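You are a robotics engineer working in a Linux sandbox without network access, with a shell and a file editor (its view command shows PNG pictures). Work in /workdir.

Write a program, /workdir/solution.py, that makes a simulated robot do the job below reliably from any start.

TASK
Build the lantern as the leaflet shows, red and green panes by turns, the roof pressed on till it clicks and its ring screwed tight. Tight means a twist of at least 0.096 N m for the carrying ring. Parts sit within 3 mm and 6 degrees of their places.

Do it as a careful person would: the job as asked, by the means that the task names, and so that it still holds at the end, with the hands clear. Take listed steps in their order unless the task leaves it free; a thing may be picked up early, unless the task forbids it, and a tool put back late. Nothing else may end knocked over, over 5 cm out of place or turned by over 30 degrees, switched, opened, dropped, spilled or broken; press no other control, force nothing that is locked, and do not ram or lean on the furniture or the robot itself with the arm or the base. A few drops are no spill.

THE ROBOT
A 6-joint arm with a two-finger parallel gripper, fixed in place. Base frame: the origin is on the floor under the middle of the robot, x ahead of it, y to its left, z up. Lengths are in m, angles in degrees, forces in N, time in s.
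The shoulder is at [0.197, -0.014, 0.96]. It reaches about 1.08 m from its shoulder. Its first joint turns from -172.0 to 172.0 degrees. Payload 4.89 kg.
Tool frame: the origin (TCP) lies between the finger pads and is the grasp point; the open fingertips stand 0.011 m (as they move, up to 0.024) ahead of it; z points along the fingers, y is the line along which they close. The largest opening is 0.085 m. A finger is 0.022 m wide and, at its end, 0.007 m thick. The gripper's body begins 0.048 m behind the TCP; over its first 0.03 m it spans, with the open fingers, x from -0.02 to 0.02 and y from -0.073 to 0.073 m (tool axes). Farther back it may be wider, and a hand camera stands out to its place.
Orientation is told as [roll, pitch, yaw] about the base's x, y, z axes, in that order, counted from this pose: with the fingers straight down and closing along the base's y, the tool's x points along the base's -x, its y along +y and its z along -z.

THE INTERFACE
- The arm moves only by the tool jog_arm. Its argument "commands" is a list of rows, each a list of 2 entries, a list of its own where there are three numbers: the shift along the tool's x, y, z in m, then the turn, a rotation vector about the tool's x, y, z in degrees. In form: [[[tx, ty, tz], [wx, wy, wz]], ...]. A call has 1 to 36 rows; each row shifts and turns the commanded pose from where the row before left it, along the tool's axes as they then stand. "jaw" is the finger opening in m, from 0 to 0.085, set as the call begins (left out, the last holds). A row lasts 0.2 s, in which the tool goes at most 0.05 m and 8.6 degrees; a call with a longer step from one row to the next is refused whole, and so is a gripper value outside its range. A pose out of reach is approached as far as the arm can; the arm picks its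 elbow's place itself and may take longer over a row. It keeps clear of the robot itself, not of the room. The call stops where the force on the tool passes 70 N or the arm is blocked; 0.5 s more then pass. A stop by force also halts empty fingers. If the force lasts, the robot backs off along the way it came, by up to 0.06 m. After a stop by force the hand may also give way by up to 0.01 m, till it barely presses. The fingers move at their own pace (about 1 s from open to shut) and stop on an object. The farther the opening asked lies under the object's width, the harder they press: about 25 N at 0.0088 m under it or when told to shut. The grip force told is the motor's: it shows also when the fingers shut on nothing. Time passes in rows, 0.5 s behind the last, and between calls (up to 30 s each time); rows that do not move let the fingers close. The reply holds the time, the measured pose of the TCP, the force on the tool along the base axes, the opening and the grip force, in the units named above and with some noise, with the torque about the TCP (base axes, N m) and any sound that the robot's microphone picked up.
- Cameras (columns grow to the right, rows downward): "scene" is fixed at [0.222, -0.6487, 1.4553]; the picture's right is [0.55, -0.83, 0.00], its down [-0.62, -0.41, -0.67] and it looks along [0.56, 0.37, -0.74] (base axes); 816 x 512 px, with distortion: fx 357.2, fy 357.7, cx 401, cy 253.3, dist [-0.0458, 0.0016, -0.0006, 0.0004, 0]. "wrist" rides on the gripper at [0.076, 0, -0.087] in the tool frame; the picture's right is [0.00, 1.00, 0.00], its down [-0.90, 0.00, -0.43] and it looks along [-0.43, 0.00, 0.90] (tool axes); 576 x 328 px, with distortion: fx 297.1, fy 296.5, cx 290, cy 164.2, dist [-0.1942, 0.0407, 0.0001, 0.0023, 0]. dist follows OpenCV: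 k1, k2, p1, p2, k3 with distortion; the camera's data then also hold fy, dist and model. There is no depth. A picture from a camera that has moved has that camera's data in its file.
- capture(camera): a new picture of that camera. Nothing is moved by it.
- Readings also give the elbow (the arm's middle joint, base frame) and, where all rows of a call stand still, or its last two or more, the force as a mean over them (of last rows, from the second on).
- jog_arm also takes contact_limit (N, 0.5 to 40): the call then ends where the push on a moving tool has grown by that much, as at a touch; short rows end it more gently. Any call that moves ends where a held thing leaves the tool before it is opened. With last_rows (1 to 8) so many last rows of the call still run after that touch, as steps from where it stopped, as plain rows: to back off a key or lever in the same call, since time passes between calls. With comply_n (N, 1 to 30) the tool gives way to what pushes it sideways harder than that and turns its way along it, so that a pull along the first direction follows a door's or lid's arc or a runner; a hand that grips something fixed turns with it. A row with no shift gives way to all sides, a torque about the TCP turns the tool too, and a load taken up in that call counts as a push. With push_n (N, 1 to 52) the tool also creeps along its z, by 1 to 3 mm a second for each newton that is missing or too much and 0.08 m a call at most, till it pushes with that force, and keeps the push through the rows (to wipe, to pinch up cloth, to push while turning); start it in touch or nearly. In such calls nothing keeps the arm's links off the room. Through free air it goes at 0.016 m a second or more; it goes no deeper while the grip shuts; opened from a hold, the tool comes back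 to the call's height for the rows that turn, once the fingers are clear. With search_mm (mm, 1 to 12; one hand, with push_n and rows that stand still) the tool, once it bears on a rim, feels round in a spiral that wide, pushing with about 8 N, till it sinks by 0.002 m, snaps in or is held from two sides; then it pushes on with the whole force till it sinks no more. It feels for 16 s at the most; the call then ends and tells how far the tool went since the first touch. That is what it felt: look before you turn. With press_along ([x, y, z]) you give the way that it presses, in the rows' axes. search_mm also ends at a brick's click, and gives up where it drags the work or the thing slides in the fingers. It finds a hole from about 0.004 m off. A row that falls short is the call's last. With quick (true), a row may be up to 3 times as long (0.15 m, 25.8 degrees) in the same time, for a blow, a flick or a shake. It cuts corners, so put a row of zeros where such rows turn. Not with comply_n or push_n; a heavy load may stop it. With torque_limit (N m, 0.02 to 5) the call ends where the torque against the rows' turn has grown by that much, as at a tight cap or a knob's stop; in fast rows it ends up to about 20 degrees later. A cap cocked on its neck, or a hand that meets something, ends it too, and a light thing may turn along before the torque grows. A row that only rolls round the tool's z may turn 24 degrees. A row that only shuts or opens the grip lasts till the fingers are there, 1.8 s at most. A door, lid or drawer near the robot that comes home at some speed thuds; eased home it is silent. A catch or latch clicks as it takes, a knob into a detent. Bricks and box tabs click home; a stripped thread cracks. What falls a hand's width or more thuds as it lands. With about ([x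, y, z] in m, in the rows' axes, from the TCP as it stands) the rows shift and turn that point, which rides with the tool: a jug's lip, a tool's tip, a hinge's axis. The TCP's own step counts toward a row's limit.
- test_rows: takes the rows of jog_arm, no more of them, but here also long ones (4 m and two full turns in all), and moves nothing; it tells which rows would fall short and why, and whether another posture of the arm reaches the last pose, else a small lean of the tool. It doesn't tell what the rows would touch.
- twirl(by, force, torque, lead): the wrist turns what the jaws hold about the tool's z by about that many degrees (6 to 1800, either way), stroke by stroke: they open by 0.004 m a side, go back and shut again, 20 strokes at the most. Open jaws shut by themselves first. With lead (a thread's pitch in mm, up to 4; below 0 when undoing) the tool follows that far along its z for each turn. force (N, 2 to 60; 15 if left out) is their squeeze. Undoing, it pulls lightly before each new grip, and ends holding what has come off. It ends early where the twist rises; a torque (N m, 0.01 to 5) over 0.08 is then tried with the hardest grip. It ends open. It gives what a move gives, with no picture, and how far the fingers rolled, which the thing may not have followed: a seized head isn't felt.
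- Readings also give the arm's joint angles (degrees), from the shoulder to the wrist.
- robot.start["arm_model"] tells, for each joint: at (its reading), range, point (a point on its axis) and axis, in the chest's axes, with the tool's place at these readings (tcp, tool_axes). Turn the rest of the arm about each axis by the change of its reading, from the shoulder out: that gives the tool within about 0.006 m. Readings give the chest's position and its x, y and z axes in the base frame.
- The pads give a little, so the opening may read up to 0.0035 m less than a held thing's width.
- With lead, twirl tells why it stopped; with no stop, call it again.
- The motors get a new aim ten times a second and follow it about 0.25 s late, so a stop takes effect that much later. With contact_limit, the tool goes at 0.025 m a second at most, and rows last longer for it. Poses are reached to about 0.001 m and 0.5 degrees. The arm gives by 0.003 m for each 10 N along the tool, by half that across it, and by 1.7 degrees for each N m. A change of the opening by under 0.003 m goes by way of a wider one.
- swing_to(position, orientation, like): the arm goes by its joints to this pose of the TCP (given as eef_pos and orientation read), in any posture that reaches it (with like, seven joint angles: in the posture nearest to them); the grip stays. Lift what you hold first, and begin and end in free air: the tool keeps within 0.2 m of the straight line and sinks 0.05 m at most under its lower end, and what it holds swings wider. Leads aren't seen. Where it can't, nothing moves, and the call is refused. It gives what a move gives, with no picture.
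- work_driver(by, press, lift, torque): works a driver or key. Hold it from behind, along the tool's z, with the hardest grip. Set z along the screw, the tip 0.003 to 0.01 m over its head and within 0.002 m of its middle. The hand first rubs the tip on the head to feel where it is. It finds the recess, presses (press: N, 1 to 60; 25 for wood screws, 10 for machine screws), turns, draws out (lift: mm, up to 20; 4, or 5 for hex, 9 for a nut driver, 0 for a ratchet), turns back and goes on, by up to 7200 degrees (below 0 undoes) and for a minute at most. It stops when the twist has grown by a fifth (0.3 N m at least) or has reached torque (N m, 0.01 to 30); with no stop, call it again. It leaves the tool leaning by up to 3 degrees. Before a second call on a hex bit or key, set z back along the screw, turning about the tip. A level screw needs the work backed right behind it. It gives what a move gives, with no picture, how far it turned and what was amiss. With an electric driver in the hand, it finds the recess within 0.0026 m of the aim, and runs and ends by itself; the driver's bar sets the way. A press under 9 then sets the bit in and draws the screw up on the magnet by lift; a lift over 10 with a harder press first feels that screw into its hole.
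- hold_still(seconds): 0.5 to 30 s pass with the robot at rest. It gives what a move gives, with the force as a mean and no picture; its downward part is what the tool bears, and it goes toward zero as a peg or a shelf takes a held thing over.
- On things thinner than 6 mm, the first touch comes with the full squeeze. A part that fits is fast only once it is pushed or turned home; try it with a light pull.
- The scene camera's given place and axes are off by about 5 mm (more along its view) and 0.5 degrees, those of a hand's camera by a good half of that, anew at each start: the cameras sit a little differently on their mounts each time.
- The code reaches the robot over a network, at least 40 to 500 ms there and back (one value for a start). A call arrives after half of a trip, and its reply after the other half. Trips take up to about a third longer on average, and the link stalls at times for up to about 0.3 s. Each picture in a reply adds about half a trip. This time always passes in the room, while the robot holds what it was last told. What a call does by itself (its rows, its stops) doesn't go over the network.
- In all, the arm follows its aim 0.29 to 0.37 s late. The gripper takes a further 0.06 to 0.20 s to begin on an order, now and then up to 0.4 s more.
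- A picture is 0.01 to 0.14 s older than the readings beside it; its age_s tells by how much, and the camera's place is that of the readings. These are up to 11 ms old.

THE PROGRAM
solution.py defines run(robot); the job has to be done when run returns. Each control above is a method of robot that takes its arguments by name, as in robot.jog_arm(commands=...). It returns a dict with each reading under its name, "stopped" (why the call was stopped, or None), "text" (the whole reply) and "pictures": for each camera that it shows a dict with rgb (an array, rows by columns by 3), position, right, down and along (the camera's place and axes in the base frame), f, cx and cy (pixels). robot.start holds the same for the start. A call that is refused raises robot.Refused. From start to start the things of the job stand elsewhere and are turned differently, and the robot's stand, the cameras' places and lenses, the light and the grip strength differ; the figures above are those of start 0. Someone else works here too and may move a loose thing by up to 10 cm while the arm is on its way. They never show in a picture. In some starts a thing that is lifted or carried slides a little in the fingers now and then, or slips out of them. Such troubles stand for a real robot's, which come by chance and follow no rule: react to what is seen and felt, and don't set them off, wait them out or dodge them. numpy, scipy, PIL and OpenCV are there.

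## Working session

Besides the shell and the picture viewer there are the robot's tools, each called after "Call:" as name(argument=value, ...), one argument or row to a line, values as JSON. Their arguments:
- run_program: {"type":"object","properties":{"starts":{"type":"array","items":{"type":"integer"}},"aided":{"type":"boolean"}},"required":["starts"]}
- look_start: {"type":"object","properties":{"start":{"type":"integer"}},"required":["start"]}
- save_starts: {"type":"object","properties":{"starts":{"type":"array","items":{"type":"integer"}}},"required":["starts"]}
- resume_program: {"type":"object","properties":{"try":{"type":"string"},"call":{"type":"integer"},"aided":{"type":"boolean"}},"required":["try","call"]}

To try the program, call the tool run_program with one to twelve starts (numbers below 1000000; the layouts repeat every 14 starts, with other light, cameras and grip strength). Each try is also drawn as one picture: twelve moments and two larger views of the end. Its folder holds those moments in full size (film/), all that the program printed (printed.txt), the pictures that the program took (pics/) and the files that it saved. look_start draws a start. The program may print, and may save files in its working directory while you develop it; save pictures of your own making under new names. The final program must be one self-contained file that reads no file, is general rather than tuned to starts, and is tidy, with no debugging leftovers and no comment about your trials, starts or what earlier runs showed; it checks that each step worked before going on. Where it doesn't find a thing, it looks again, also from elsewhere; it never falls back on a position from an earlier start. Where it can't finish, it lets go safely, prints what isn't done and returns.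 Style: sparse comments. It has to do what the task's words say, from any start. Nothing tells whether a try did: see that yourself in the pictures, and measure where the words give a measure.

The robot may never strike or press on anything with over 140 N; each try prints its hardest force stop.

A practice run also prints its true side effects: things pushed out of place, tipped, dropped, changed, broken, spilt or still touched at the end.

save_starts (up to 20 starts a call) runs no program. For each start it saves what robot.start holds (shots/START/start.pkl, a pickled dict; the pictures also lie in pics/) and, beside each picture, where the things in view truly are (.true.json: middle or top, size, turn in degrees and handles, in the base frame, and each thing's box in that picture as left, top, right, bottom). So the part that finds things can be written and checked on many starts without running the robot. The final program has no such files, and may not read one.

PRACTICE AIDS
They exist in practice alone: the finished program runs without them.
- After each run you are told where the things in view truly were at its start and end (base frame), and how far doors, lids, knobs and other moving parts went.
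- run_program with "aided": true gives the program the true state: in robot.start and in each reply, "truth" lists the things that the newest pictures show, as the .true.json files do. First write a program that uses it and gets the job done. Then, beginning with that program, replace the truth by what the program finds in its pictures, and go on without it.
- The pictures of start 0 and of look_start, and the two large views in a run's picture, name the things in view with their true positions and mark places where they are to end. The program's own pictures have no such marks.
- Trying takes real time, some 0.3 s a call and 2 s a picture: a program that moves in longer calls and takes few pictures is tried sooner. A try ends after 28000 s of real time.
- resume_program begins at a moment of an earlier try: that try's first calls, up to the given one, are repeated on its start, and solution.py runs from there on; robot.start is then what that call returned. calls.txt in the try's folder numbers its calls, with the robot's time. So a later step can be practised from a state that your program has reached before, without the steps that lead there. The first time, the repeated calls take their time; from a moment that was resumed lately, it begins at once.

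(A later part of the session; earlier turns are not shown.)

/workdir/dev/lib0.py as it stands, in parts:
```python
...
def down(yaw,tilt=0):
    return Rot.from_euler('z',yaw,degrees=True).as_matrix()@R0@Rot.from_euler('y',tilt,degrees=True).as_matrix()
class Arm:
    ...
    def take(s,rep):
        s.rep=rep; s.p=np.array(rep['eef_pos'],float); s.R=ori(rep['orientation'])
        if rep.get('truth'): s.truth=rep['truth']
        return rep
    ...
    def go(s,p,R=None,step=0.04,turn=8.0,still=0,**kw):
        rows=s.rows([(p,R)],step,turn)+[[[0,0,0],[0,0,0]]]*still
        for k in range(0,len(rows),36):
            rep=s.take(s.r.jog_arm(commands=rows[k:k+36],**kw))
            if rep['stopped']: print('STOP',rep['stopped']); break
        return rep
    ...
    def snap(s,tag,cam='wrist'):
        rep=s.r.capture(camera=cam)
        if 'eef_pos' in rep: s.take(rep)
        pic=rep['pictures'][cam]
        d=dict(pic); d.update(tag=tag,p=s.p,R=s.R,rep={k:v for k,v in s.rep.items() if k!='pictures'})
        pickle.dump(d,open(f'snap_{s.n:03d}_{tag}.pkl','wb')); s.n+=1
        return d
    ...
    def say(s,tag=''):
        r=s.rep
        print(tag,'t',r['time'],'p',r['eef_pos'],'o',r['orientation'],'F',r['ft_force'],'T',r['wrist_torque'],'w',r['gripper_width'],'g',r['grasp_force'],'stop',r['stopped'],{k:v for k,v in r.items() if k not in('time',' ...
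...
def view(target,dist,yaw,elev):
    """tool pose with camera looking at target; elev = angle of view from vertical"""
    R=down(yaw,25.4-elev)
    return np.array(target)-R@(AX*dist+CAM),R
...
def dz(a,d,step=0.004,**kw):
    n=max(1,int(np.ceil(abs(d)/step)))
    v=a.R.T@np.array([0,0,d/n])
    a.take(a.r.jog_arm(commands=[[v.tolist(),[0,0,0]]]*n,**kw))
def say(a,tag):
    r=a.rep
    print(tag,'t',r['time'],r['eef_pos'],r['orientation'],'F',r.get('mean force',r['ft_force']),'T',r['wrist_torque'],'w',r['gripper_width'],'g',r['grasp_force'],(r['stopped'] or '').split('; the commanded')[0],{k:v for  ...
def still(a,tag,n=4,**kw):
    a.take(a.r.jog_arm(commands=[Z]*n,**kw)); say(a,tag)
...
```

```bash
cd /workdir; cat runs/009_start0/printed.txt | head -30 | cut -c1-220; tail -2 runs/009_start0/calls.txt
```

```text
grip t 109.1 [0.6808, -0.3487, 0.9523] [0.1, 0.1, 10.2] F [-0.11, 0.25, 1.64] T [0.0, -0.01, -0.01] w 0.0062 g 23.7  
turn t 115.8 [0.6803, -0.3488, 0.9518] [-0.1, 0.1, -169.8] F [-0.9, 0.4, 4.8] T [0.0, 0.06, 0.02] w 0.0062 g 23.9  
grip t 122.3 [0.6805, -0.3491, 0.9517] [0.1, 0.0, 10.3] F [-0.63, 0.51, 2.88] T [-0.01, -0.04, -0.01] w 0.006 g 23.9  
turn t 129.0 [0.6808, -0.349, 0.9512] [0.0, 0.1, -169.9] F [-1.1, 0.3, 4.5] T [0.04, 0.05, 0.04] w 0.006 g 24.0  
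grip t 135.8 [0.6801, -0.3489, 0.9512] [0.2, 0.0, 10.1] F [-0.43, 1.39, 2.48] T [0.04, 0.01, 0.01] w 0.006 g 24.0  
turn t 142.5 [0.681, -0.349, 0.9507] [-0.2, 0.2, -169.6] F [1.8, 2.3, 3.8] T [-0.11, -0.02, 0.03] w 0.006 g 23.7  
grip t 149.3 [0.6804, -0.3489, 0.9506] [0.0, 0.1, 10.1] F [-0.3, 1.03, 2.92] T [0.02, -0.02, 0.01] w 0.0058 g 23.8  
turn t 156.0 [0.6806, -0.3489, 0.9501] [-0.1, 0.2, -169.8] F [1.3, 1.2, 5.0] T [0.05, -0.02, 0.03] w 0.0058 g 24.2  
grip t 163.4 [0.6797, -0.349, 0.9501] [0.2, 0.0, 10.2] F [-0.39, 1.3, 1.65] T [0.0, -0.01, -0.02] w 0.0061 g 24.0  
turn t 170.1 [0.6804, -0.3495, 0.9495] [-0.1, 0.2, -169.6] F [2.8, 1.5, 4.3] T [0.01, 0.0, -0.01] w 0.0061 g 24.1  {'heard': 'pop'}
grip t 176.9 [0.6799, -0.349, 0.9497] [0.0, 0.0, 10.0] F [-0.2, -0.04, 3.28] T [-0.03, 0.02, 0.03] w 0.006 g 23.5  
turn t 183.6 [0.68, -0.3485, 0.9492] [0.0, 0.0, -169.8] F [-0.6, 0.6, 4.9] T [-0.01, 0.08, 0.01] w 0.006 g 23.8  
grip t 190.5 [0.6808, -0.3489, 0.9492] [0.1, -0.1, 10.0] F [-0.5, 0.49, 2.69] T [0.02, 0.01, 0.03] w 0.0061 g 24.4  
turn t 193.9 [0.6809, -0.3493, 0.949] [0.0, 0.0, -64.0] F [-0.2, 0.5, -0.6] T [-0.04, -0.02, -0.04] w 0.0061 g 23.6 stopped in row 14: the torque grew by the amount asked 
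[ 0.012 -0.008  0.008]
 t 201.1 [0.6809, -0.3493, 0.949] [0.0, 0.0, -64.1] F [-0.08, -0.02, 0.09] T [0.0, -0.03, 0.0] w 0.0061 g 23.6  
step t 202.0 [0.6809, -0.3493, 0.949] [0.0, 0.0, -66.2] F [0.8, -0.3, 0.2] T [-0.01, -0.01, 0.09] w 0.0061 g 24.1  
[0.005 0.003 0.06 ]
step t 206.5 [0.6809, -0.3494, 0.949] [0.0, 0.0, -68.0] F [-0.5, -1.1, 0.1] T [-0.01, 0.01, 0.13] w 0.0061 g 24.4  
[-0.015 -0.002  0.075]
step t 211.1 [0.6809, -0.3494, 0.949] [0.0, 0.0, -69.9] F [-0.5, -0.5, 0.4] T [0.0, -0.03, 0.11] w 0.0061 g 24.4  
[ 0.005 -0.015  0.115]
step t 215.7 [0.6809, -0.3494, 0.9489] [0.0, 0.0, -71.8] F [-0.4, 0.3, -0.2] T [-0.02, 0.0, 0.16] w 0.0061 g 24.2  
[ 0.002 -0.008  0.098]
step t 220.2 [0.6808, -0.3494, 0.9489] [0.0, 0.0, -73.7] F [0.0, -0.2, 0.6] T [0.01, 0.01, 0.1] w 0.0061 g 23.4  
[ 0.008 -0.005  0.138]
step t 224.8 [0.6808, -0.3494, 0.9489] [0.0, 0.0, -75.9] F [0.0, 0.1, -0.5] T [0.02, 0.01, 0.13] w 0.0061 g 24.1  
[-0.017 -0.01   0.128]
step t 229.3 [0.6808, -0.3494, 0.9489] [0.0, 0.0, -77.6] F [-0.1, 0.2, 0.9] T [0.04, 0.01, 0.21] w 0.0061 g 23.6  
[0.018 0.005 0.165]
147 233.0 s jog_arm
148 233.1 s capture
```

```bash
cd /workdir; cat > dev/e7.py <<'EOF'
def torq(a,n=8):
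    o=[]
    for i in range(n):
        o.append(a.take(a.r.jog_arm(commands=[Z]))['wrist_torque'])
        if 'heard' in a.rep: say(a,'H')
    return np.mean(o,0).round(3)
def run(robot):
    a=Arm(robot)
    for k in range(16):
        a.take(robot.jog_arm(commands=[Z]*2,jaw=0.046))
        a.take(robot.jog_arm(commands=[[[0,0,0],[0,0,-22.5]]]*8+[Z]))
        if k==0: dz(a,-0.002)
        a.take(robot.jog_arm(commands=[Z]*3,jaw=0.009))
        a.take(robot.jog_arm(commands=[[[0,0,0],[0,0,6]]]*30,torque_limit=0.06)); say(a,'turn')
        if a.rep['stopped']: break
    print(torq(a)); still(a,'grip',jaw=0.0)
    for k in range(14):
        a.take(robot.jog_arm(commands=[[[0,0,0],[0,0,2]]]*2,push_n=10)); t=torq(a,4); say(a,str(t))
        if t[2]>0.6: break
    still(a,'open',jaw=0.046); dz(a,0.06,0.02)
    a.snap('turned')
EOF
(cat dev/lib0.py; sed -n 1,4p dev/e4.py; cat dev/e7.py) > solution.py
```

```text
(no output)
```

Call:
resume_program(
  try="008_start0",
  call=76,
  aided=true,
)

```text
start 0: the program ran to its end; ended at 226 s after 61 calls; force stops 0; side effects: none; picture: runs/010_start0/film.png
truly, at the start (base frame, m): lantern base middle [0.681, -0.349, 0.795], turned -113.0 degrees; red glass pane middle [0.841, -0.035, 0.779], turned -45.0 degrees; red glass pane middle [0.813, -0.064, 0.779], turned -45.0 degrees; green glass pane middle [0.785, -0.092, 0.779], turned -45.0 degrees; red glass pane middle [0.757, -0.12, 0.779], turned -45.0 degrees; green glass pane middle [0.728, -0.148, 0.779], turned -45.0 degrees; green glass pane middle [0.7, -0.177, 0.779], turned -45.0 degrees; pierced band middle [0.46, -0.417, 0.762], turned -45.0 degrees; pierced band middle [0.431, -0.445, 0.762], turned -45.0 degrees;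 pierced band middle [0.403, -0.474, 0.762], turned -45.0 degrees; pierced band middle [0.375, -0.502, 0.762], turned -45.0 degrees; pierced band middle [0.346, -0.53, 0.762], turned -45.0 degrees; pierced band middle [0.318, -0.559, 0.762], turned -45.0 degrees; candle cup middle [0.898, -0.125, 0.765], turned -2.0 degrees; tea light middle [0.859, -0.205, 0.748], turned -41.0 degrees; lantern roof middle [0.6, -0.54, 0.777], turned 127.0 degrees
truly, at the end (base frame, m): lantern base middle [0.681, -0.349, 0.795], turned -113.0 degrees; red glass pane middle [0.841, -0.035, 0.779], turned -45.0 degrees; red glass pane middle [0.813, -0.064, 0.779], turned -45.0 degrees; green glass pane middle [0.785, -0.092, 0.779], turned -45.0 degrees; red glass pane middle [0.757, -0.12, 0.779], turned -45.0 degrees; green glass pane middle [0.728, -0.148, 0.779], turned -45.0 degrees; green glass pane middle [0.7, -0.177, 0.779], turned -45.0 degrees; pierced band middle [0.46, -0.417, 0.762], turned -45.0 degrees; pierced band middle [0.431, -0.445, 0.762], turned -45.0 degrees; pierced band middle [0.403, -0.474, 0.762], turned -45.0 degrees; pierced band middle [0.375, -0.502, 0.762], turned -45.0 degrees; pierced band middle [0.346, -0.53, 0.762], turned -45.0 degrees; pierced band middle [0.318, -0.559, 0.762], turned -45.0 degrees; candle cup middle [0.898, -0.125, 0.765], turned -2.0 degrees; tea light middle [0.859, -0.205, 0.748], turned -41.0 degrees; lantern roof middle [0.681, -0.349, 0.879], turned 127.0 degrees
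turn t 117.1 [0.6802, -0.3487, 0.9507] [-0.1, 0.2, -169.8] F [0.6, -2.2, 4.3] T [-0.07, -0.03, 0.0] w 0.0077 g 2.7  
turn t 131.2 [0.6805, -0.3489, 0.9496] [-0.1, 0.2, -170.1] F [-0.1, 0.5, 4.1] T [0.01, 0.02, 0.02] w 0.01 g 1.3  
turn t 144.5 [0.6808, -0.3488, 0.9501] [-0.1, 0.0, -170.2] F [2.0, -1.5, 4.3] T [-0.04, -0.06, 0.04] w 0.0071 g 3.0  
turn t 157.7 [0.6806, -0.3487, 0.9491] [-0.1, 0.1, -170.2] F [0.2, -0.7, 3.0] T [-0.03, 0.03, 0.01] w 0.0092 g 1.8  
turn t 170.8 [0.6808, -0.3487, 0.9484] [-0.2, 0.1, -170.0] F [-0.6, 0.1, -0.3] T [-0.01, 0.03, 0.03] w 0.0101 g 0.9  
turn t 183.6 [0.6806, -0.3489, 0.9485] [-0.3, 0.0, -170.1] F [-0.5, 0.9, -0.2] T [0.02, 0.02, 0.02] w 0.0097 g 1.1  
turn t 193.6 [0.6803, -0.3488, 0.9481] [0.0, 0.1, -73.3] F [0.5, 0.3, -0.2] T [-0.02, 0.0, 0.02] w 0.009 g 0.4 stopped in row 16: the torque grew by the amount asked 
[ 0.02  -0.004 -0.005]
grip t 202.8 [0.6805, -0.3488, 0.949] [0.0, 0.1, -72.8] F [0.49, 0.14, 1.78] T [-0.05, -0.01, 0.06] w 0.0061 g 23.4  
[0.048 0.052 0.115] t 207.6 [0.6805, -0.3488, 0.9489] [0.1, 0.0, -76.7] F [-0.32, 0.73, 8.27] T [0.05, 0.06, 0.04] w 0.0061 g 23.8  
[0.032 0.045 0.155] t 212.3 [0.6805, -0.3488, 0.9489] [0.1, 0.0, -80.6] F [-0.23, 0.71, 8.74] T [0.02, 0.04, 0.14] w 0.0061 g 24.2  
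[0.012 0.042 0.56 ] t 217.1 [0.6805, -0.3488, 0.9489] [0.2, -0.2, -83.9] F [-0.55, 0.75, 11.04] T [0.04, 0.03, 0.54] w 0.007 g 24.6  
[0.068 0.053 0.632] t 221.8 [0.6805, -0.3489, 0.9488] [0.1, -0.1, -87.6] F [-0.91, 0.29, 10.72] T [0.07, 0.05, 0.61] w 0.0087 g 24.2  
open t 224.8 [0.6805, -0.3489, 0.9488] [0.1, -0.1, -87.7] F [0.05, -0.08, 0.34] T [-0.01, -0.02, -0.01] w 0.0465 g 0.0
```

```bash
cd /workdir; cat runs/010_start0/printed.txt | head -12 | cut -c1-220
```

```text
turn t 117.1 [0.6802, -0.3487, 0.9507] [-0.1, 0.2, -169.8] F [0.6, -2.2, 4.3] T [-0.07, -0.03, 0.0] w 0.0077 g 2.7  
turn t 131.2 [0.6805, -0.3489, 0.9496] [-0.1, 0.2, -170.1] F [-0.1, 0.5, 4.1] T [0.01, 0.02, 0.02] w 0.01 g 1.3  
turn t 144.5 [0.6808, -0.3488, 0.9501] [-0.1, 0.0, -170.2] F [2.0, -1.5, 4.3] T [-0.04, -0.06, 0.04] w 0.0071 g 3.0  
turn t 157.7 [0.6806, -0.3487, 0.9491] [-0.1, 0.1, -170.2] F [0.2, -0.7, 3.0] T [-0.03, 0.03, 0.01] w 0.0092 g 1.8  
turn t 170.8 [0.6808, -0.3487, 0.9484] [-0.2, 0.1, -170.0] F [-0.6, 0.1, -0.3] T [-0.01, 0.03, 0.03] w 0.0101 g 0.9  
turn t 183.6 [0.6806, -0.3489, 0.9485] [-0.3, 0.0, -170.1] F [-0.5, 0.9, -0.2] T [0.02, 0.02, 0.02] w 0.0097 g 1.1  
turn t 193.6 [0.6803, -0.3488, 0.9481] [0.0, 0.1, -73.3] F [0.5, 0.3, -0.2] T [-0.02, 0.0, 0.02] w 0.009 g 0.4 stopped in row 16: the torque grew by the amount asked 
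[ 0.02  -0.004 -0.005]
grip t 202.8 [0.6805, -0.3488, 0.949] [0.0, 0.1, -72.8] F [0.49, 0.14, 1.78] T [-0.05, -0.01, 0.06] w 0.0061 g 23.4  
[0.048 0.052 0.115] t 207.6 [0.6805, -0.3488, 0.9489] [0.1, 0.0, -76.7] F [-0.32, 0.73, 8.27] T [0.05, 0.06, 0.04] w 0.0061 g 23.8  
[0.032 0.045 0.155] t 212.3 [0.6805, -0.3488, 0.9489] [0.1, 0.0, -80.6] F [-0.23, 0.71, 8.74] T [0.02, 0.04, 0.14] w 0.0061 g 24.2  
[0.012 0.042 0.56 ] t 217.1 [0.6805, -0.3488, 0.9489] [0.2, -0.2, -83.9] F [-0.55, 0.75, 11.04] T [0.04, 0.03, 0.54] w 0.007 g 24.6  
```

```bash
cd /workdir
cat > dev/e8.py <<'EOF'
def polar(r,pan,z): return np.array([0.06+r*np.cos(np.radians(pan)),r*np.sin(np.radians(pan)),z])
def run(robot):
    a=Arm(robot); T=robot.start['truth']
    g=lambda n:[np.array(t['centre']) for t in T if n in t['name']]
    a.go([a.p[0],a.p[1],1.12],a.R)
    for pan in (-65,-40,-15,10):
        a.go(polar(0.62,pan,1.13),down(pan),still=1); a.snap('survey')
    def clip(p,rmax):
        p=np.array(p); d=p[:2]-[0.06,0]; r=np.linalg.norm(d)
        if r>rmax: p[:2]=[0.06,0]+d*rmax/r
        return p
    b=g('lantern base')[0]; pan=np.degrees(np.arctan2(b[1],b[0]-.06))
    if np.hypot(b[0]-.06,b[1])<0.885:
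      for dy,el in ((-130,25),(-60,45),(0,8 if np.hypot(b[0]-.06,b[1])<0.76 else 25),(60,45),(130,25)):
        p,R=view([b[0],b[1],0.80],0.23,pan+dy,el); p=clip(p,0.88 if el==25 else 0.95); a.go([p[0],p[1],max(p[2],0.915)],R,still=1); a.snap('cal')
    a.go(clip([a.p[0],a.p[1],0.95],0.85),down(pan))
    for n,z,w in (('cup',0.87,0.065),('tea',0.85,0.06),('glass',0.88,0.016),('band',0.85,0.016),('roof',0.89,0.05)):
        c=g(n); c=c[min(3,len(c)-1)]
        p=clip([c[0],c[1],0.95],0.87); R=down(-45)
        a.go(p,R,jaw=w)
        far=np.linalg.norm(p[:2]-c[:2])>0.02 or np.linalg.norm(c[:2]-b[:2])<0.2
        a.go([p[0],p[1],max(z,0.885) if far else z],R,still=1); a.snap(n); a.go(p,R)
EOF
cat dev/lib0.py dev/e8.py > solution.py
```

```text
(no output)
```

Call:
run_program(
  starts=[1,2,3,6,7,10],
  aided=true,
)

```text
start 1: the program ran to its end; ended at 61 s after 40 calls; force stops 0; side effects: none; picture: runs/011_start1/film.png
truly, at the start (base frame, m): lantern base middle [0.838, -0.272, 0.795], turned -133.0 degrees; red glass pane middle [0.983, 0.035, 0.779], turned -45.0 degrees; red glass pane middle [0.955, 0.007, 0.779], turned -45.0 degrees; green glass pane middle [0.926, -0.021, 0.779], turned -45.0 degrees; red glass pane middle [0.898, -0.05, 0.779], turned -45.0 degrees; green glass pane middle [0.87, -0.078, 0.779], turned -45.0 degrees; green glass pane middle [0.841, -0.106, 0.779], turned -45.0 degrees; pierced band middle [0.601, -0.346, 0.762], turned -45.0 degrees; pierced band middle [0.573, -0.375, 0.762], turned -45.0 degrees; pierced band middle [0.544, -0.403, 0.762], turned -45.0 degrees; pierced band middle [0.516, -0.431, 0.762], turned -45.0 degrees; pierced band middle [0.488, -0.46, 0.762], turned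 -45.0 degrees; pierced band middle [0.46, -0.488, 0.762], turned -45.0 degrees; candle cup middle [1.008, -0.034, 0.765], turned 44.0 degrees; tea light middle [1.064, -0.084, 0.748], turned -134.0 degrees; lantern roof middle [0.722, -0.455, 0.777], turned 28.0 degrees
truly, at the end (base frame, m): lantern base middle [0.838, -0.272, 0.795], turned -133.0 degrees; red glass pane middle [0.983, 0.035, 0.779], turned -45.0 degrees; red glass pane middle [0.955, 0.007, 0.779], turned -45.0 degrees; green glass pane middle [0.926, -0.021, 0.779], turned -45.0 degrees; red glass pane middle [0.898, -0.05, 0.779], turned -45.0 degrees; green glass pane middle [0.87, -0.078, 0.779], turned -45.0 degrees; green glass pane middle [0.841, -0.106, 0.779], turned -45.0 degrees; pierced band middle [0.601, -0.346, 0.762], turned -45.0 degrees; pierced band middle [0.573, -0.375, 0.762], turned -45.0 degrees; pierced band middle [0.544, -0.403, 0.762], turned -45.0 degrees; pierced band middle [0.516, -0.431, 0.762], turned -45.0 degrees; candle cup middle [1.008, -0.034, 0.765], turned 44.0 degrees; tea light middle [1.064, -0.084, 0.748], turned -134.0 degrees; lantern roof middle [0.722, -0.455, 0.777], turned 28.0 degrees; carrying ring middle [0.579, -0.647, 0.765], turned -114.0 degrees; leaflet middle [0.977, -0.657, 0.873], turned -134.0 degrees

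start 2: the program ran to its end; ended at 44 s after 30 calls; force stops 0; side effects: none; picture: runs/011_start2/film.png
truly, at the start (base frame, m): lantern base middle [0.99, -0.31, 0.795], turned 56.0 degrees; red glass pane middle [0.983, -0.035, 0.779], turned -45.0 degrees; red glass pane middle [0.955, -0.064, 0.779], turned -45.0 degrees; green glass pane middle [0.926, -0.092, 0.779], turned -45.0 degrees; red glass pane middle [0.898, -0.12, 0.779], turned -45.0 degrees; green glass pane middle [0.87, -0.149, 0.779], turned -45.0 degrees; green glass pane middle [0.841, -0.177, 0.779], turned -45.0 degrees; pierced band middle [0.601, -0.417, 0.762], turned -45.0 degrees; pierced band middle [0.573, -0.445, 0.762], turned -45.0 degrees; pierced band middle [0.544, -0.474, 0.762], turned -45.0 degrees; pierced band middle [0.516, -0.502, 0.762], turned -45.0 degrees; pierced band middle [0.488, -0.53, 0.762], turned -45.0 degrees; pierced band middle [0.46, -0.559, 0.762], turned -45.0 degrees; candle cup middle [0.83, -0.519, 0.765], turned 117.0 degrees; tea light middle [0.833, -0.386, 0.748], turned -167.0 degrees; lantern roof middle [0.66, -0.639, 0.777], turned 98.0 degrees
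truly, at the end (base frame, m): lantern base middle [0.99, -0.31, 0.795], turned 56.0 degrees; red glass pane middle [0.983, -0.035, 0.779], turned -45.0 degrees; red glass pane middle [0.955, -0.064, 0.779], turned -45.0 degrees; green glass pane middle [0.926, -0.092, 0.779], turned -45.0 degrees; red glass pane middle [0.898, -0.12, 0.779], turned -45.0 degrees; green glass pane middle [0.87, -0.149, 0.779], turned -45.0 degrees; green glass pane middle [0.841, -0.177, 0.779], turned -45.0 degrees; pierced band middle [0.601, -0.417, 0.762], turned -45.0 degrees; pierced band middle [0.573, -0.445, 0.762], turned -45.0 degrees; pierced band middle [0.544, -0.474, 0.762], turned -45.0 degrees; pierced band middle [0.516, -0.502, 0.762], turned -45.0 degrees; pierced band middle [0.488, -0.53, 0.762], turned -45.0 degrees; pierced band middle [0.46, -0.559, 0.762], turned -45.0 degrees; candle cup middle [0.83, -0.519, 0.765], turned 117.0 degrees; tea light middle [0.833, -0.386, 0.748], turned -167.0 degrees; lantern roof middle [0.66, -0.639, 0.777], turned 98.0 degrees

start 3: the program ran to its end; ended at 58 s after 40 calls; force stops 0; side effects: none; picture: runs/011_start3/film.png
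truly, at the start (base frame, m): lantern base middle [0.867, -0.318, 0.795], turned 122.0 degrees; red glass pane middle [1.018, 0.0, 0.779], turned -45.0 degrees; red glass pane middle [0.99, -0.028, 0.779], turned -45.0 degrees; green glass pane middle [0.962, -0.057, 0.779], turned -45.0 degrees; red glass pane middle [0.933, -0.085, 0.779], turned -45.0 degrees; green glass pane middle [0.905, -0.113, 0.779], turned -45.0 degrees; green glass pane middle [0.877, -0.141, 0.779], turned -45.0 degrees; pierced band middle [0.636, -0.382, 0.762], turned -45.0 degrees; pierced band middle [0.608, -0.41, 0.762], turned -45.0 degrees; pierced band middle [0.58, -0.438, 0.762], turned -45.0 degrees; pierced band middle [0.552, -0.467, 0.762], turned -45.0 degrees; pierced band middle [0.523, -0.495, 0.762], turned -45.0 degrees; pierced band middle [0.495, -0.523, 0.762], turned -45.0 degrees; candle cup middle [1.119, -0.122, 0.765], turned 23.0 degrees; tea light middle [0.976, -0.178, 0.748], turned 123.0 degrees; lantern roof middle [0.729, -0.568, 0.777], turned -129.0 degrees
truly, at the end (base frame, m): lantern base middle [0.867, -0.318, 0.795], turned 122.0 degrees; red glass pane middle [1.018, 0.0, 0.779], turned -45.0 degrees; red glass pane middle [0.99, -0.028, 0.779], turned -45.0 degrees; green glass pane middle [0.962, -0.057, 0.779], turned -45.0 degrees; red glass pane middle [0.933, -0.085, 0.779], turned -45.0 degrees; green glass pane middle [0.905, -0.113, 0.779], turned -45.0 degrees; green glass pane middle [0.877, -0.141, 0.779], turned -45.0 degrees; pierced band middle [0.608, -0.41, 0.762], turned -45.0 degrees; pierced band middle [0.58, -0.438, 0.762], turned -45.0 degrees; pierced band middle [0.552, -0.467, 0.762], turned -45.0 degrees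; pierced band middle [0.523, -0.495, 0.762], turned -45.0 degrees; pierced band middle [0.495, -0.523, 0.762], turned -45.0 degrees; lantern roof middle [0.729, -0.568, 0.777], turned -129.0 degrees; carrying ring middle [0.576, -0.604, 0.765], turned -109.0 degrees; leaflet middle [1.15, -0.526, 0.873], turned -124.0 degrees

start 6: the program ran to its end; ended at 53 s after 40 calls; force stops 0; side effects: none; picture: runs/011_start6/film.png
truly, at the start (base frame, m): lantern base middle [0.763, -0.296, 0.795], turned -38.0 degrees; red glass pane middle [0.948, 0.0, 0.779], turned -45.0 degrees; red glass pane middle [0.919, -0.028, 0.779], turned -45.0 degrees; green glass pane middle [0.891, -0.057, 0.779], turned -45.0 degrees; red glass pane middle [0.863, -0.085, 0.779], turned -45.0 degrees; green glass pane middle [0.834, -0.113, 0.779], turned -45.0 degrees; green glass pane middle [0.806, -0.141, 0.779], turned -45.0 degrees; pierced band middle [0.566, -0.382, 0.762], turned -45.0 degrees; pierced band middle [0.537, -0.41, 0.762], turned -45.0 degrees; pierced band middle [0.509, -0.438, 0.762], turned -45.0 degrees; pierced band middle [0.481, -0.467, 0.762], turned -45.0 degrees; pierced band middle [0.453, -0.495, 0.762], turned -45.0 degrees; pierced band middle [0.424, -0.523, 0.762], turned -45.0 degrees; candle cup middle [0.981, -0.288, 0.765], turned -101.0 degrees; tea light middle [0.967, -0.182, 0.748], turned 154.0 degrees; lantern roof middle [0.618, -0.559, 0.777], turned 113.0 degrees
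truly, at the end (base frame, m): lantern base middle [0.763, -0.296, 0.795], turned -38.0 degrees; red glass pane middle [0.948, 0.0, 0.779], turned -45.0 degrees; red glass pane middle [0.919, -0.028, 0.779], turned -45.0 degrees; green glass pane middle [0.891, -0.057, 0.779], turned -45.0 degrees; red glass pane middle [0.863, -0.085, 0.779], turned -45.0 degrees; green glass pane middle [0.834, -0.113, 0.779], turned -45.0 degrees; green glass pane middle [0.806, -0.141, 0.779], turned -45.0 degrees; pierced band middle [0.566, -0.382, 0.762], turned -45.0 degrees; pierced band middle [0.537, -0.41, 0.762], turned -45.0 degrees; pierced band middle [0.509, -0.438, 0.762], turned -45.0 degrees; pierced band middle [0.481, -0.467, 0.762], turned -45.0 degrees; candle cup middle [0.981, -0.288, 0.765], turned -101.0 degrees; tea light middle [0.967, -0.182, 0.748], turned 154.0 degrees; lantern roof middle [0.618, -0.559, 0.777], turned 113.0 degrees; leaflet middle [0.968, -0.578, 0.873], turned -130.0 degrees

start 7: the program ran to its end; ended at 61 s after 40 calls; force stops 0; side effects: none; picture: runs/011_start7/film.png
truly, at the start (base frame, m): lantern base middle [0.764, -0.259, 0.795], turned -139.0 degrees; red glass pane middle [0.983, 0.035, 0.779], turned -45.0 degrees; red glass pane middle [0.955, 0.007, 0.779], turned -45.0 degrees; green glass pane middle [0.926, -0.021, 0.779], turned -45.0 degrees; red glass pane middle [0.898, -0.05, 0.779], turned -45.0 degrees; green glass pane middle [0.87, -0.078, 0.779], turned -45.0 degrees; green glass pane middle [0.841, -0.106, 0.779], turned -45.0 degrees; pierced band middle [0.601, -0.346, 0.762], turned -45.0 degrees; pierced band middle [0.573, -0.375, 0.762], turned -45.0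 degrees; pierced band middle [0.544, -0.403, 0.762], turned -45.0 degrees; pierced band middle [0.516, -0.431, 0.762], turned -45.0 degrees; pierced band middle [0.488, -0.46, 0.762], turned -45.0 degrees; pierced band middle [0.46, -0.488, 0.762], turned -45.0 degrees; candle cup middle [0.92, -0.24, 0.765], turned -16.0 degrees; tea light middle [1.018, -0.277, 0.748], turned -19.0 degrees; lantern roof middle [0.726, -0.53, 0.777], turned 107.0 degrees
truly, at the end (base frame, m): lantern base middle [0.764, -0.259, 0.795], turned -139.0 degrees; red glass pane middle [0.983, 0.035, 0.779], turned -45.0 degrees; red glass pane middle [0.955, 0.007, 0.779], turned -45.0 degrees; green glass pane middle [0.926, -0.021, 0.779], turned -45.0 degrees; red glass pane middle [0.898, -0.05, 0.779], turned -45.0 degrees; green glass pane middle [0.87, -0.078, 0.779], turned -45.0 degrees; green glass pane middle [0.841, -0.106, 0.779], turned -45.0 degrees; pierced band middle [0.601, -0.346, 0.762], turned -45.0 degrees; pierced band middle [0.573, -0.375, 0.762], turned -45.0 degrees; pierced band middle [0.544, -0.403, 0.762], turned -45.0 degrees; pierced band middle [0.516, -0.431, 0.762], turned -45.0 degrees; candle cup middle [0.92, -0.24, 0.765], turned -16.0 degrees; tea light middle [1.018, -0.277, 0.748], turned -19.0 degrees; lantern roof middle [0.726, -0.53, 0.777], turned 107.0 degrees; carrying ring middle [0.588, -0.653, 0.765], turned 67.0 degrees; leaflet middle [0.987, -0.608, 0.873], turned -134.0 degrees

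start 10: the program ran to its end; ended at 58 s after 40 calls; force stops 0; side effects: none; picture: runs/011_start10/film.png
truly, at the start (base frame, m): lantern base middle [0.618, -0.238, 0.795], turned -33.0 degrees; red glass pane middle [0.841, -0.035, 0.779], turned -45.0 degrees; red glass pane middle [0.813, -0.064, 0.779], turned -45.0 degrees; green glass pane middle [0.785, -0.092, 0.779], turned -45.0 degrees; red glass pane middle [0.757, -0.12, 0.779], turned -45.0 degrees; green glass pane middle [0.728, -0.148, 0.779], turned -45.0 degrees; green glass pane middle [0.7, -0.177, 0.779], turned -45.0 degrees; pierced band middle [0.46, -0.417, 0.762], turned -45.0 degrees; pierced band middle [0.431, -0.445, 0.762], turned -45.0 degrees; pierced band middle [0.403, -0.474, 0.762], turned -45.0 degrees; pierced band middle [0.375, -0.502, 0.762], turned -45.0 degrees; pierced band middle [0.346, -0.53, 0.762], turned -45.0 degrees; pierced band middle [0.318, -0.559, 0.762], turned -45.0 degrees; candle cup middle [0.883, -0.182, 0.765], turned 113.0 degrees; tea light middle [0.802, 0.014, 0.748], turned -141.0 degrees; lantern roof middle [0.598, -0.537, 0.777], turned 167.0 degrees
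truly, at the end (base frame, m): lantern base middle [0.618, -0.238, 0.795], turned -33.0 degrees; red glass pane middle [0.841, -0.035, 0.779], turned -45.0 degrees; red glass pane middle [0.813, -0.064, 0.779], turned -45.0 degrees; green glass pane middle [0.785, -0.092, 0.779], turned -45.0 degrees; red glass pane middle [0.757, -0.12, 0.779], turned -45.0 degrees; green glass pane middle [0.728, -0.148, 0.779], turned -45.0 degrees; green glass pane middle [0.7, -0.177, 0.779], turned -45.0 degrees; pierced band middle [0.46, -0.417, 0.762], turned -45.0 degrees; pierced band middle [0.431, -0.445, 0.762], turned -45.0 degrees; pierced band middle [0.403, -0.474, 0.762], turned -45.0 degrees; pierced band middle [0.375, -0.502, 0.762], turned -45.0 degrees; pierced band middle [0.346, -0.53, 0.762], turned -45.0 degrees; pierced band middle [0.318, -0.559, 0.762], turned -45.0 degrees; candle cup middle [0.883, -0.182, 0.765], turned 113.0 degrees; tea light middle [0.802, 0.014, 0.748], turned -141.0 degrees; lantern roof middle [0.598, -0.537, 0.777], turned 167.0 degrees
```

```bash
cd /workdir; ls; ls dev runs; cat dev/lib0.py
```

```text
dev
pics
runs
shots
solution.py
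start0
v
dev:
basefit.pkl
e1.py
e2.py
e3.py
e4.py
e5.py
e6.py
e7.py
e8.py
g1.py
g2.py
h0.npy
kin0.py
lib0.py
mont.py
t1.py
t2.py
vis0.py

runs:
002_start0
003_start0
004_start0
005_start0
006_start0
007_start0
008_start0
009_start0
010_start0
011_start1
011_start10
011_start2
011_start3
011_start6
011_start7
import numpy as np, cv2, pickle, time
from scipy.spatial.transform import Rotation as Rot
R0=np.diag([-1.,1.,-1.])
def ori(rpy): return Rot.from_euler('xyz',rpy,degrees=True).as_matrix()@R0
def down(yaw,tilt=0):
    return Rot.from_euler('z',yaw,degrees=True).as_matrix()@R0@Rot.from_euler('y',tilt,degrees=True).as_matrix()
class Arm:
    def __init__(s,robot):
        s.r=robot; s.log=[]; s.take(robot.start); s.n=0
    def take(s,rep):
        s.rep=rep; s.p=np.array(rep['eef_pos'],float); s.R=ori(rep['orientation'])
        if rep.get('truth'): s.truth=rep['truth']
        return rep
    def rows(s,way,step=0.04,turn=8.0):
        p,R=s.p,s.R; out=[]
        for q,Q in way:
            q=np.array(q,float); Q=R if Q is None else Q
            w=Rot.from_matrix(R.T@Q).as_rotvec()
            n=max(1,int(np.ceil(max(np.linalg.norm(q-p)/step,np.degrees(np.linalg.norm(w))/turn))))
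            for i in range(n):
                Ri=R@Rot.from_rotvec(w*i/n).as_matrix()
                out.append([(Ri.T@(q-p)/n).tolist(),np.degrees(w/n).tolist()])
            p,R=q,Q
        return out
    def go(s,p,R=None,step=0.04,turn=8.0,still=0,**kw):
        rows=s.rows([(p,R)],step,turn)+[[[0,0,0],[0,0,0]]]*still
        for k in range(0,len(rows),36):
            rep=s.take(s.r.jog_arm(commands=rows[k:k+36],**kw))
            if rep['stopped']: print('STOP',rep['stopped']); break
        return rep
    def jaw(s,w,n=1):
        return s.take(s.r.jog_arm(commands=[[[0,0,0],[0,0,0]]]*n,jaw=w))
    def snap(s,tag,cam='wrist'):
        rep=s.r.capture(camera=cam)
        if 'eef_pos' in rep: s.take(rep)
        pic=rep['pictures'][cam]
        d=dict(pic); d.update(tag=tag,p=s.p,R=s.R,rep={k:v for k,v in s.rep.items() if k!='pictures'})
        pickle.dump(d,open(f'snap_{s.n:03d}_{tag}.pkl','wb')); s.n+=1
        return d
    def find(s,name):
        return [t for t in s.truth if t['name']==name]
    def say(s,tag=''):
        r=s.rep
        print(tag,'t',r['time'],'p',r['eef_pos'],'o',r['orientation'],'F',r['ft_force'],'T',r['wrist_torque'],'w',r['gripper_width'],'g',r['grasp_force'],'stop',r['stopped'],{k:v for k,v in r.items() if k not in('time','eef_pos','orientation','ft_force','wrist_torque','gripper_width','grasp_force','stopped','text','pictures','truth','joint angles','elbow','chest position','chest axes')})
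CAM=np.array([0.076,0,-0.087]); AX=np.array([-0.429,0,0.9033])
def view(target,dist,yaw,elev):
    """tool pose with camera looking at target; elev = angle of view from vertical"""
    R=down(yaw,25.4-elev)
    return np.array(target)-R@(AX*dist+CAM),R
Z=[[0,0,0],[0,0,0]]
def tip(w): return 0.024-0.05715*(1-np.sqrt(1-((w/2-0.0055)/0.05715)**2))
def servo(a,p,R,ahead=0.0,tol=0.0004,n=7):
    p=np.array(p,float); g=p+R[:,2]*ahead
    a.go(p,R,still=1)
    for i in range(n):
        e=g-(a.p+a.R[:,2]*ahead); w=Rot.from_matrix(a.R.T@R).as_rotvec()
        big=np.degrees(np.linalg.norm(w))>0.4
        if np.linalg.norm(e[:2])<tol and abs(e[2])<0.001 and not big: break
        w=w*0.7 if big else w*0
        sh=a.R.T@e*0.7-np.cross(w,[0,0,ahead])
        a.take(a.r.jog_arm(commands=[[sh.tolist(),np.degrees(w).tolist()],Z]))
    e=g-(a.p+a.R[:,2]*ahead)
    print('  servo',i,(e*1000).round(1),np.degrees(Rot.from_matrix(a.R.T@R).as_rotvec()).round(1))
def dz(a,d,step=0.004,**kw):
    n=max(1,int(np.ceil(abs(d)/step)))
    v=a.R.T@np.array([0,0,d/n])
    a.take(a.r.jog_arm(commands=[[v.tolist(),[0,0,0]]]*n,**kw))
def say(a,tag):
    r=a.rep
    print(tag,'t',r['time'],r['eef_pos'],r['orientation'],'F',r.get('mean force',r['ft_force']),'T',r['wrist_torque'],'w',r['gripper_width'],'g',r['grasp_force'],(r['stopped'] or '').split('; the commanded')[0],{k:v for k,v in r.items() if not k.startswith('stopped') and k not in('time','eef_pos','orientation','ft_force','wrist_torque','gripper_width','grasp_force','stopped','text','pictures','truth','joint angles','elbow','chest position','chest axes','mean force',"joints allow a turn about the tool's z of")} or '')
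def still(a,tag,n=4,**kw):
    a.take(a.r.jog_arm(commands=[Z]*n,**kw)); say(a,tag)
def near(yaw,per,ref=-40): return (yaw-ref+per/2)%per-per/2+ref
```

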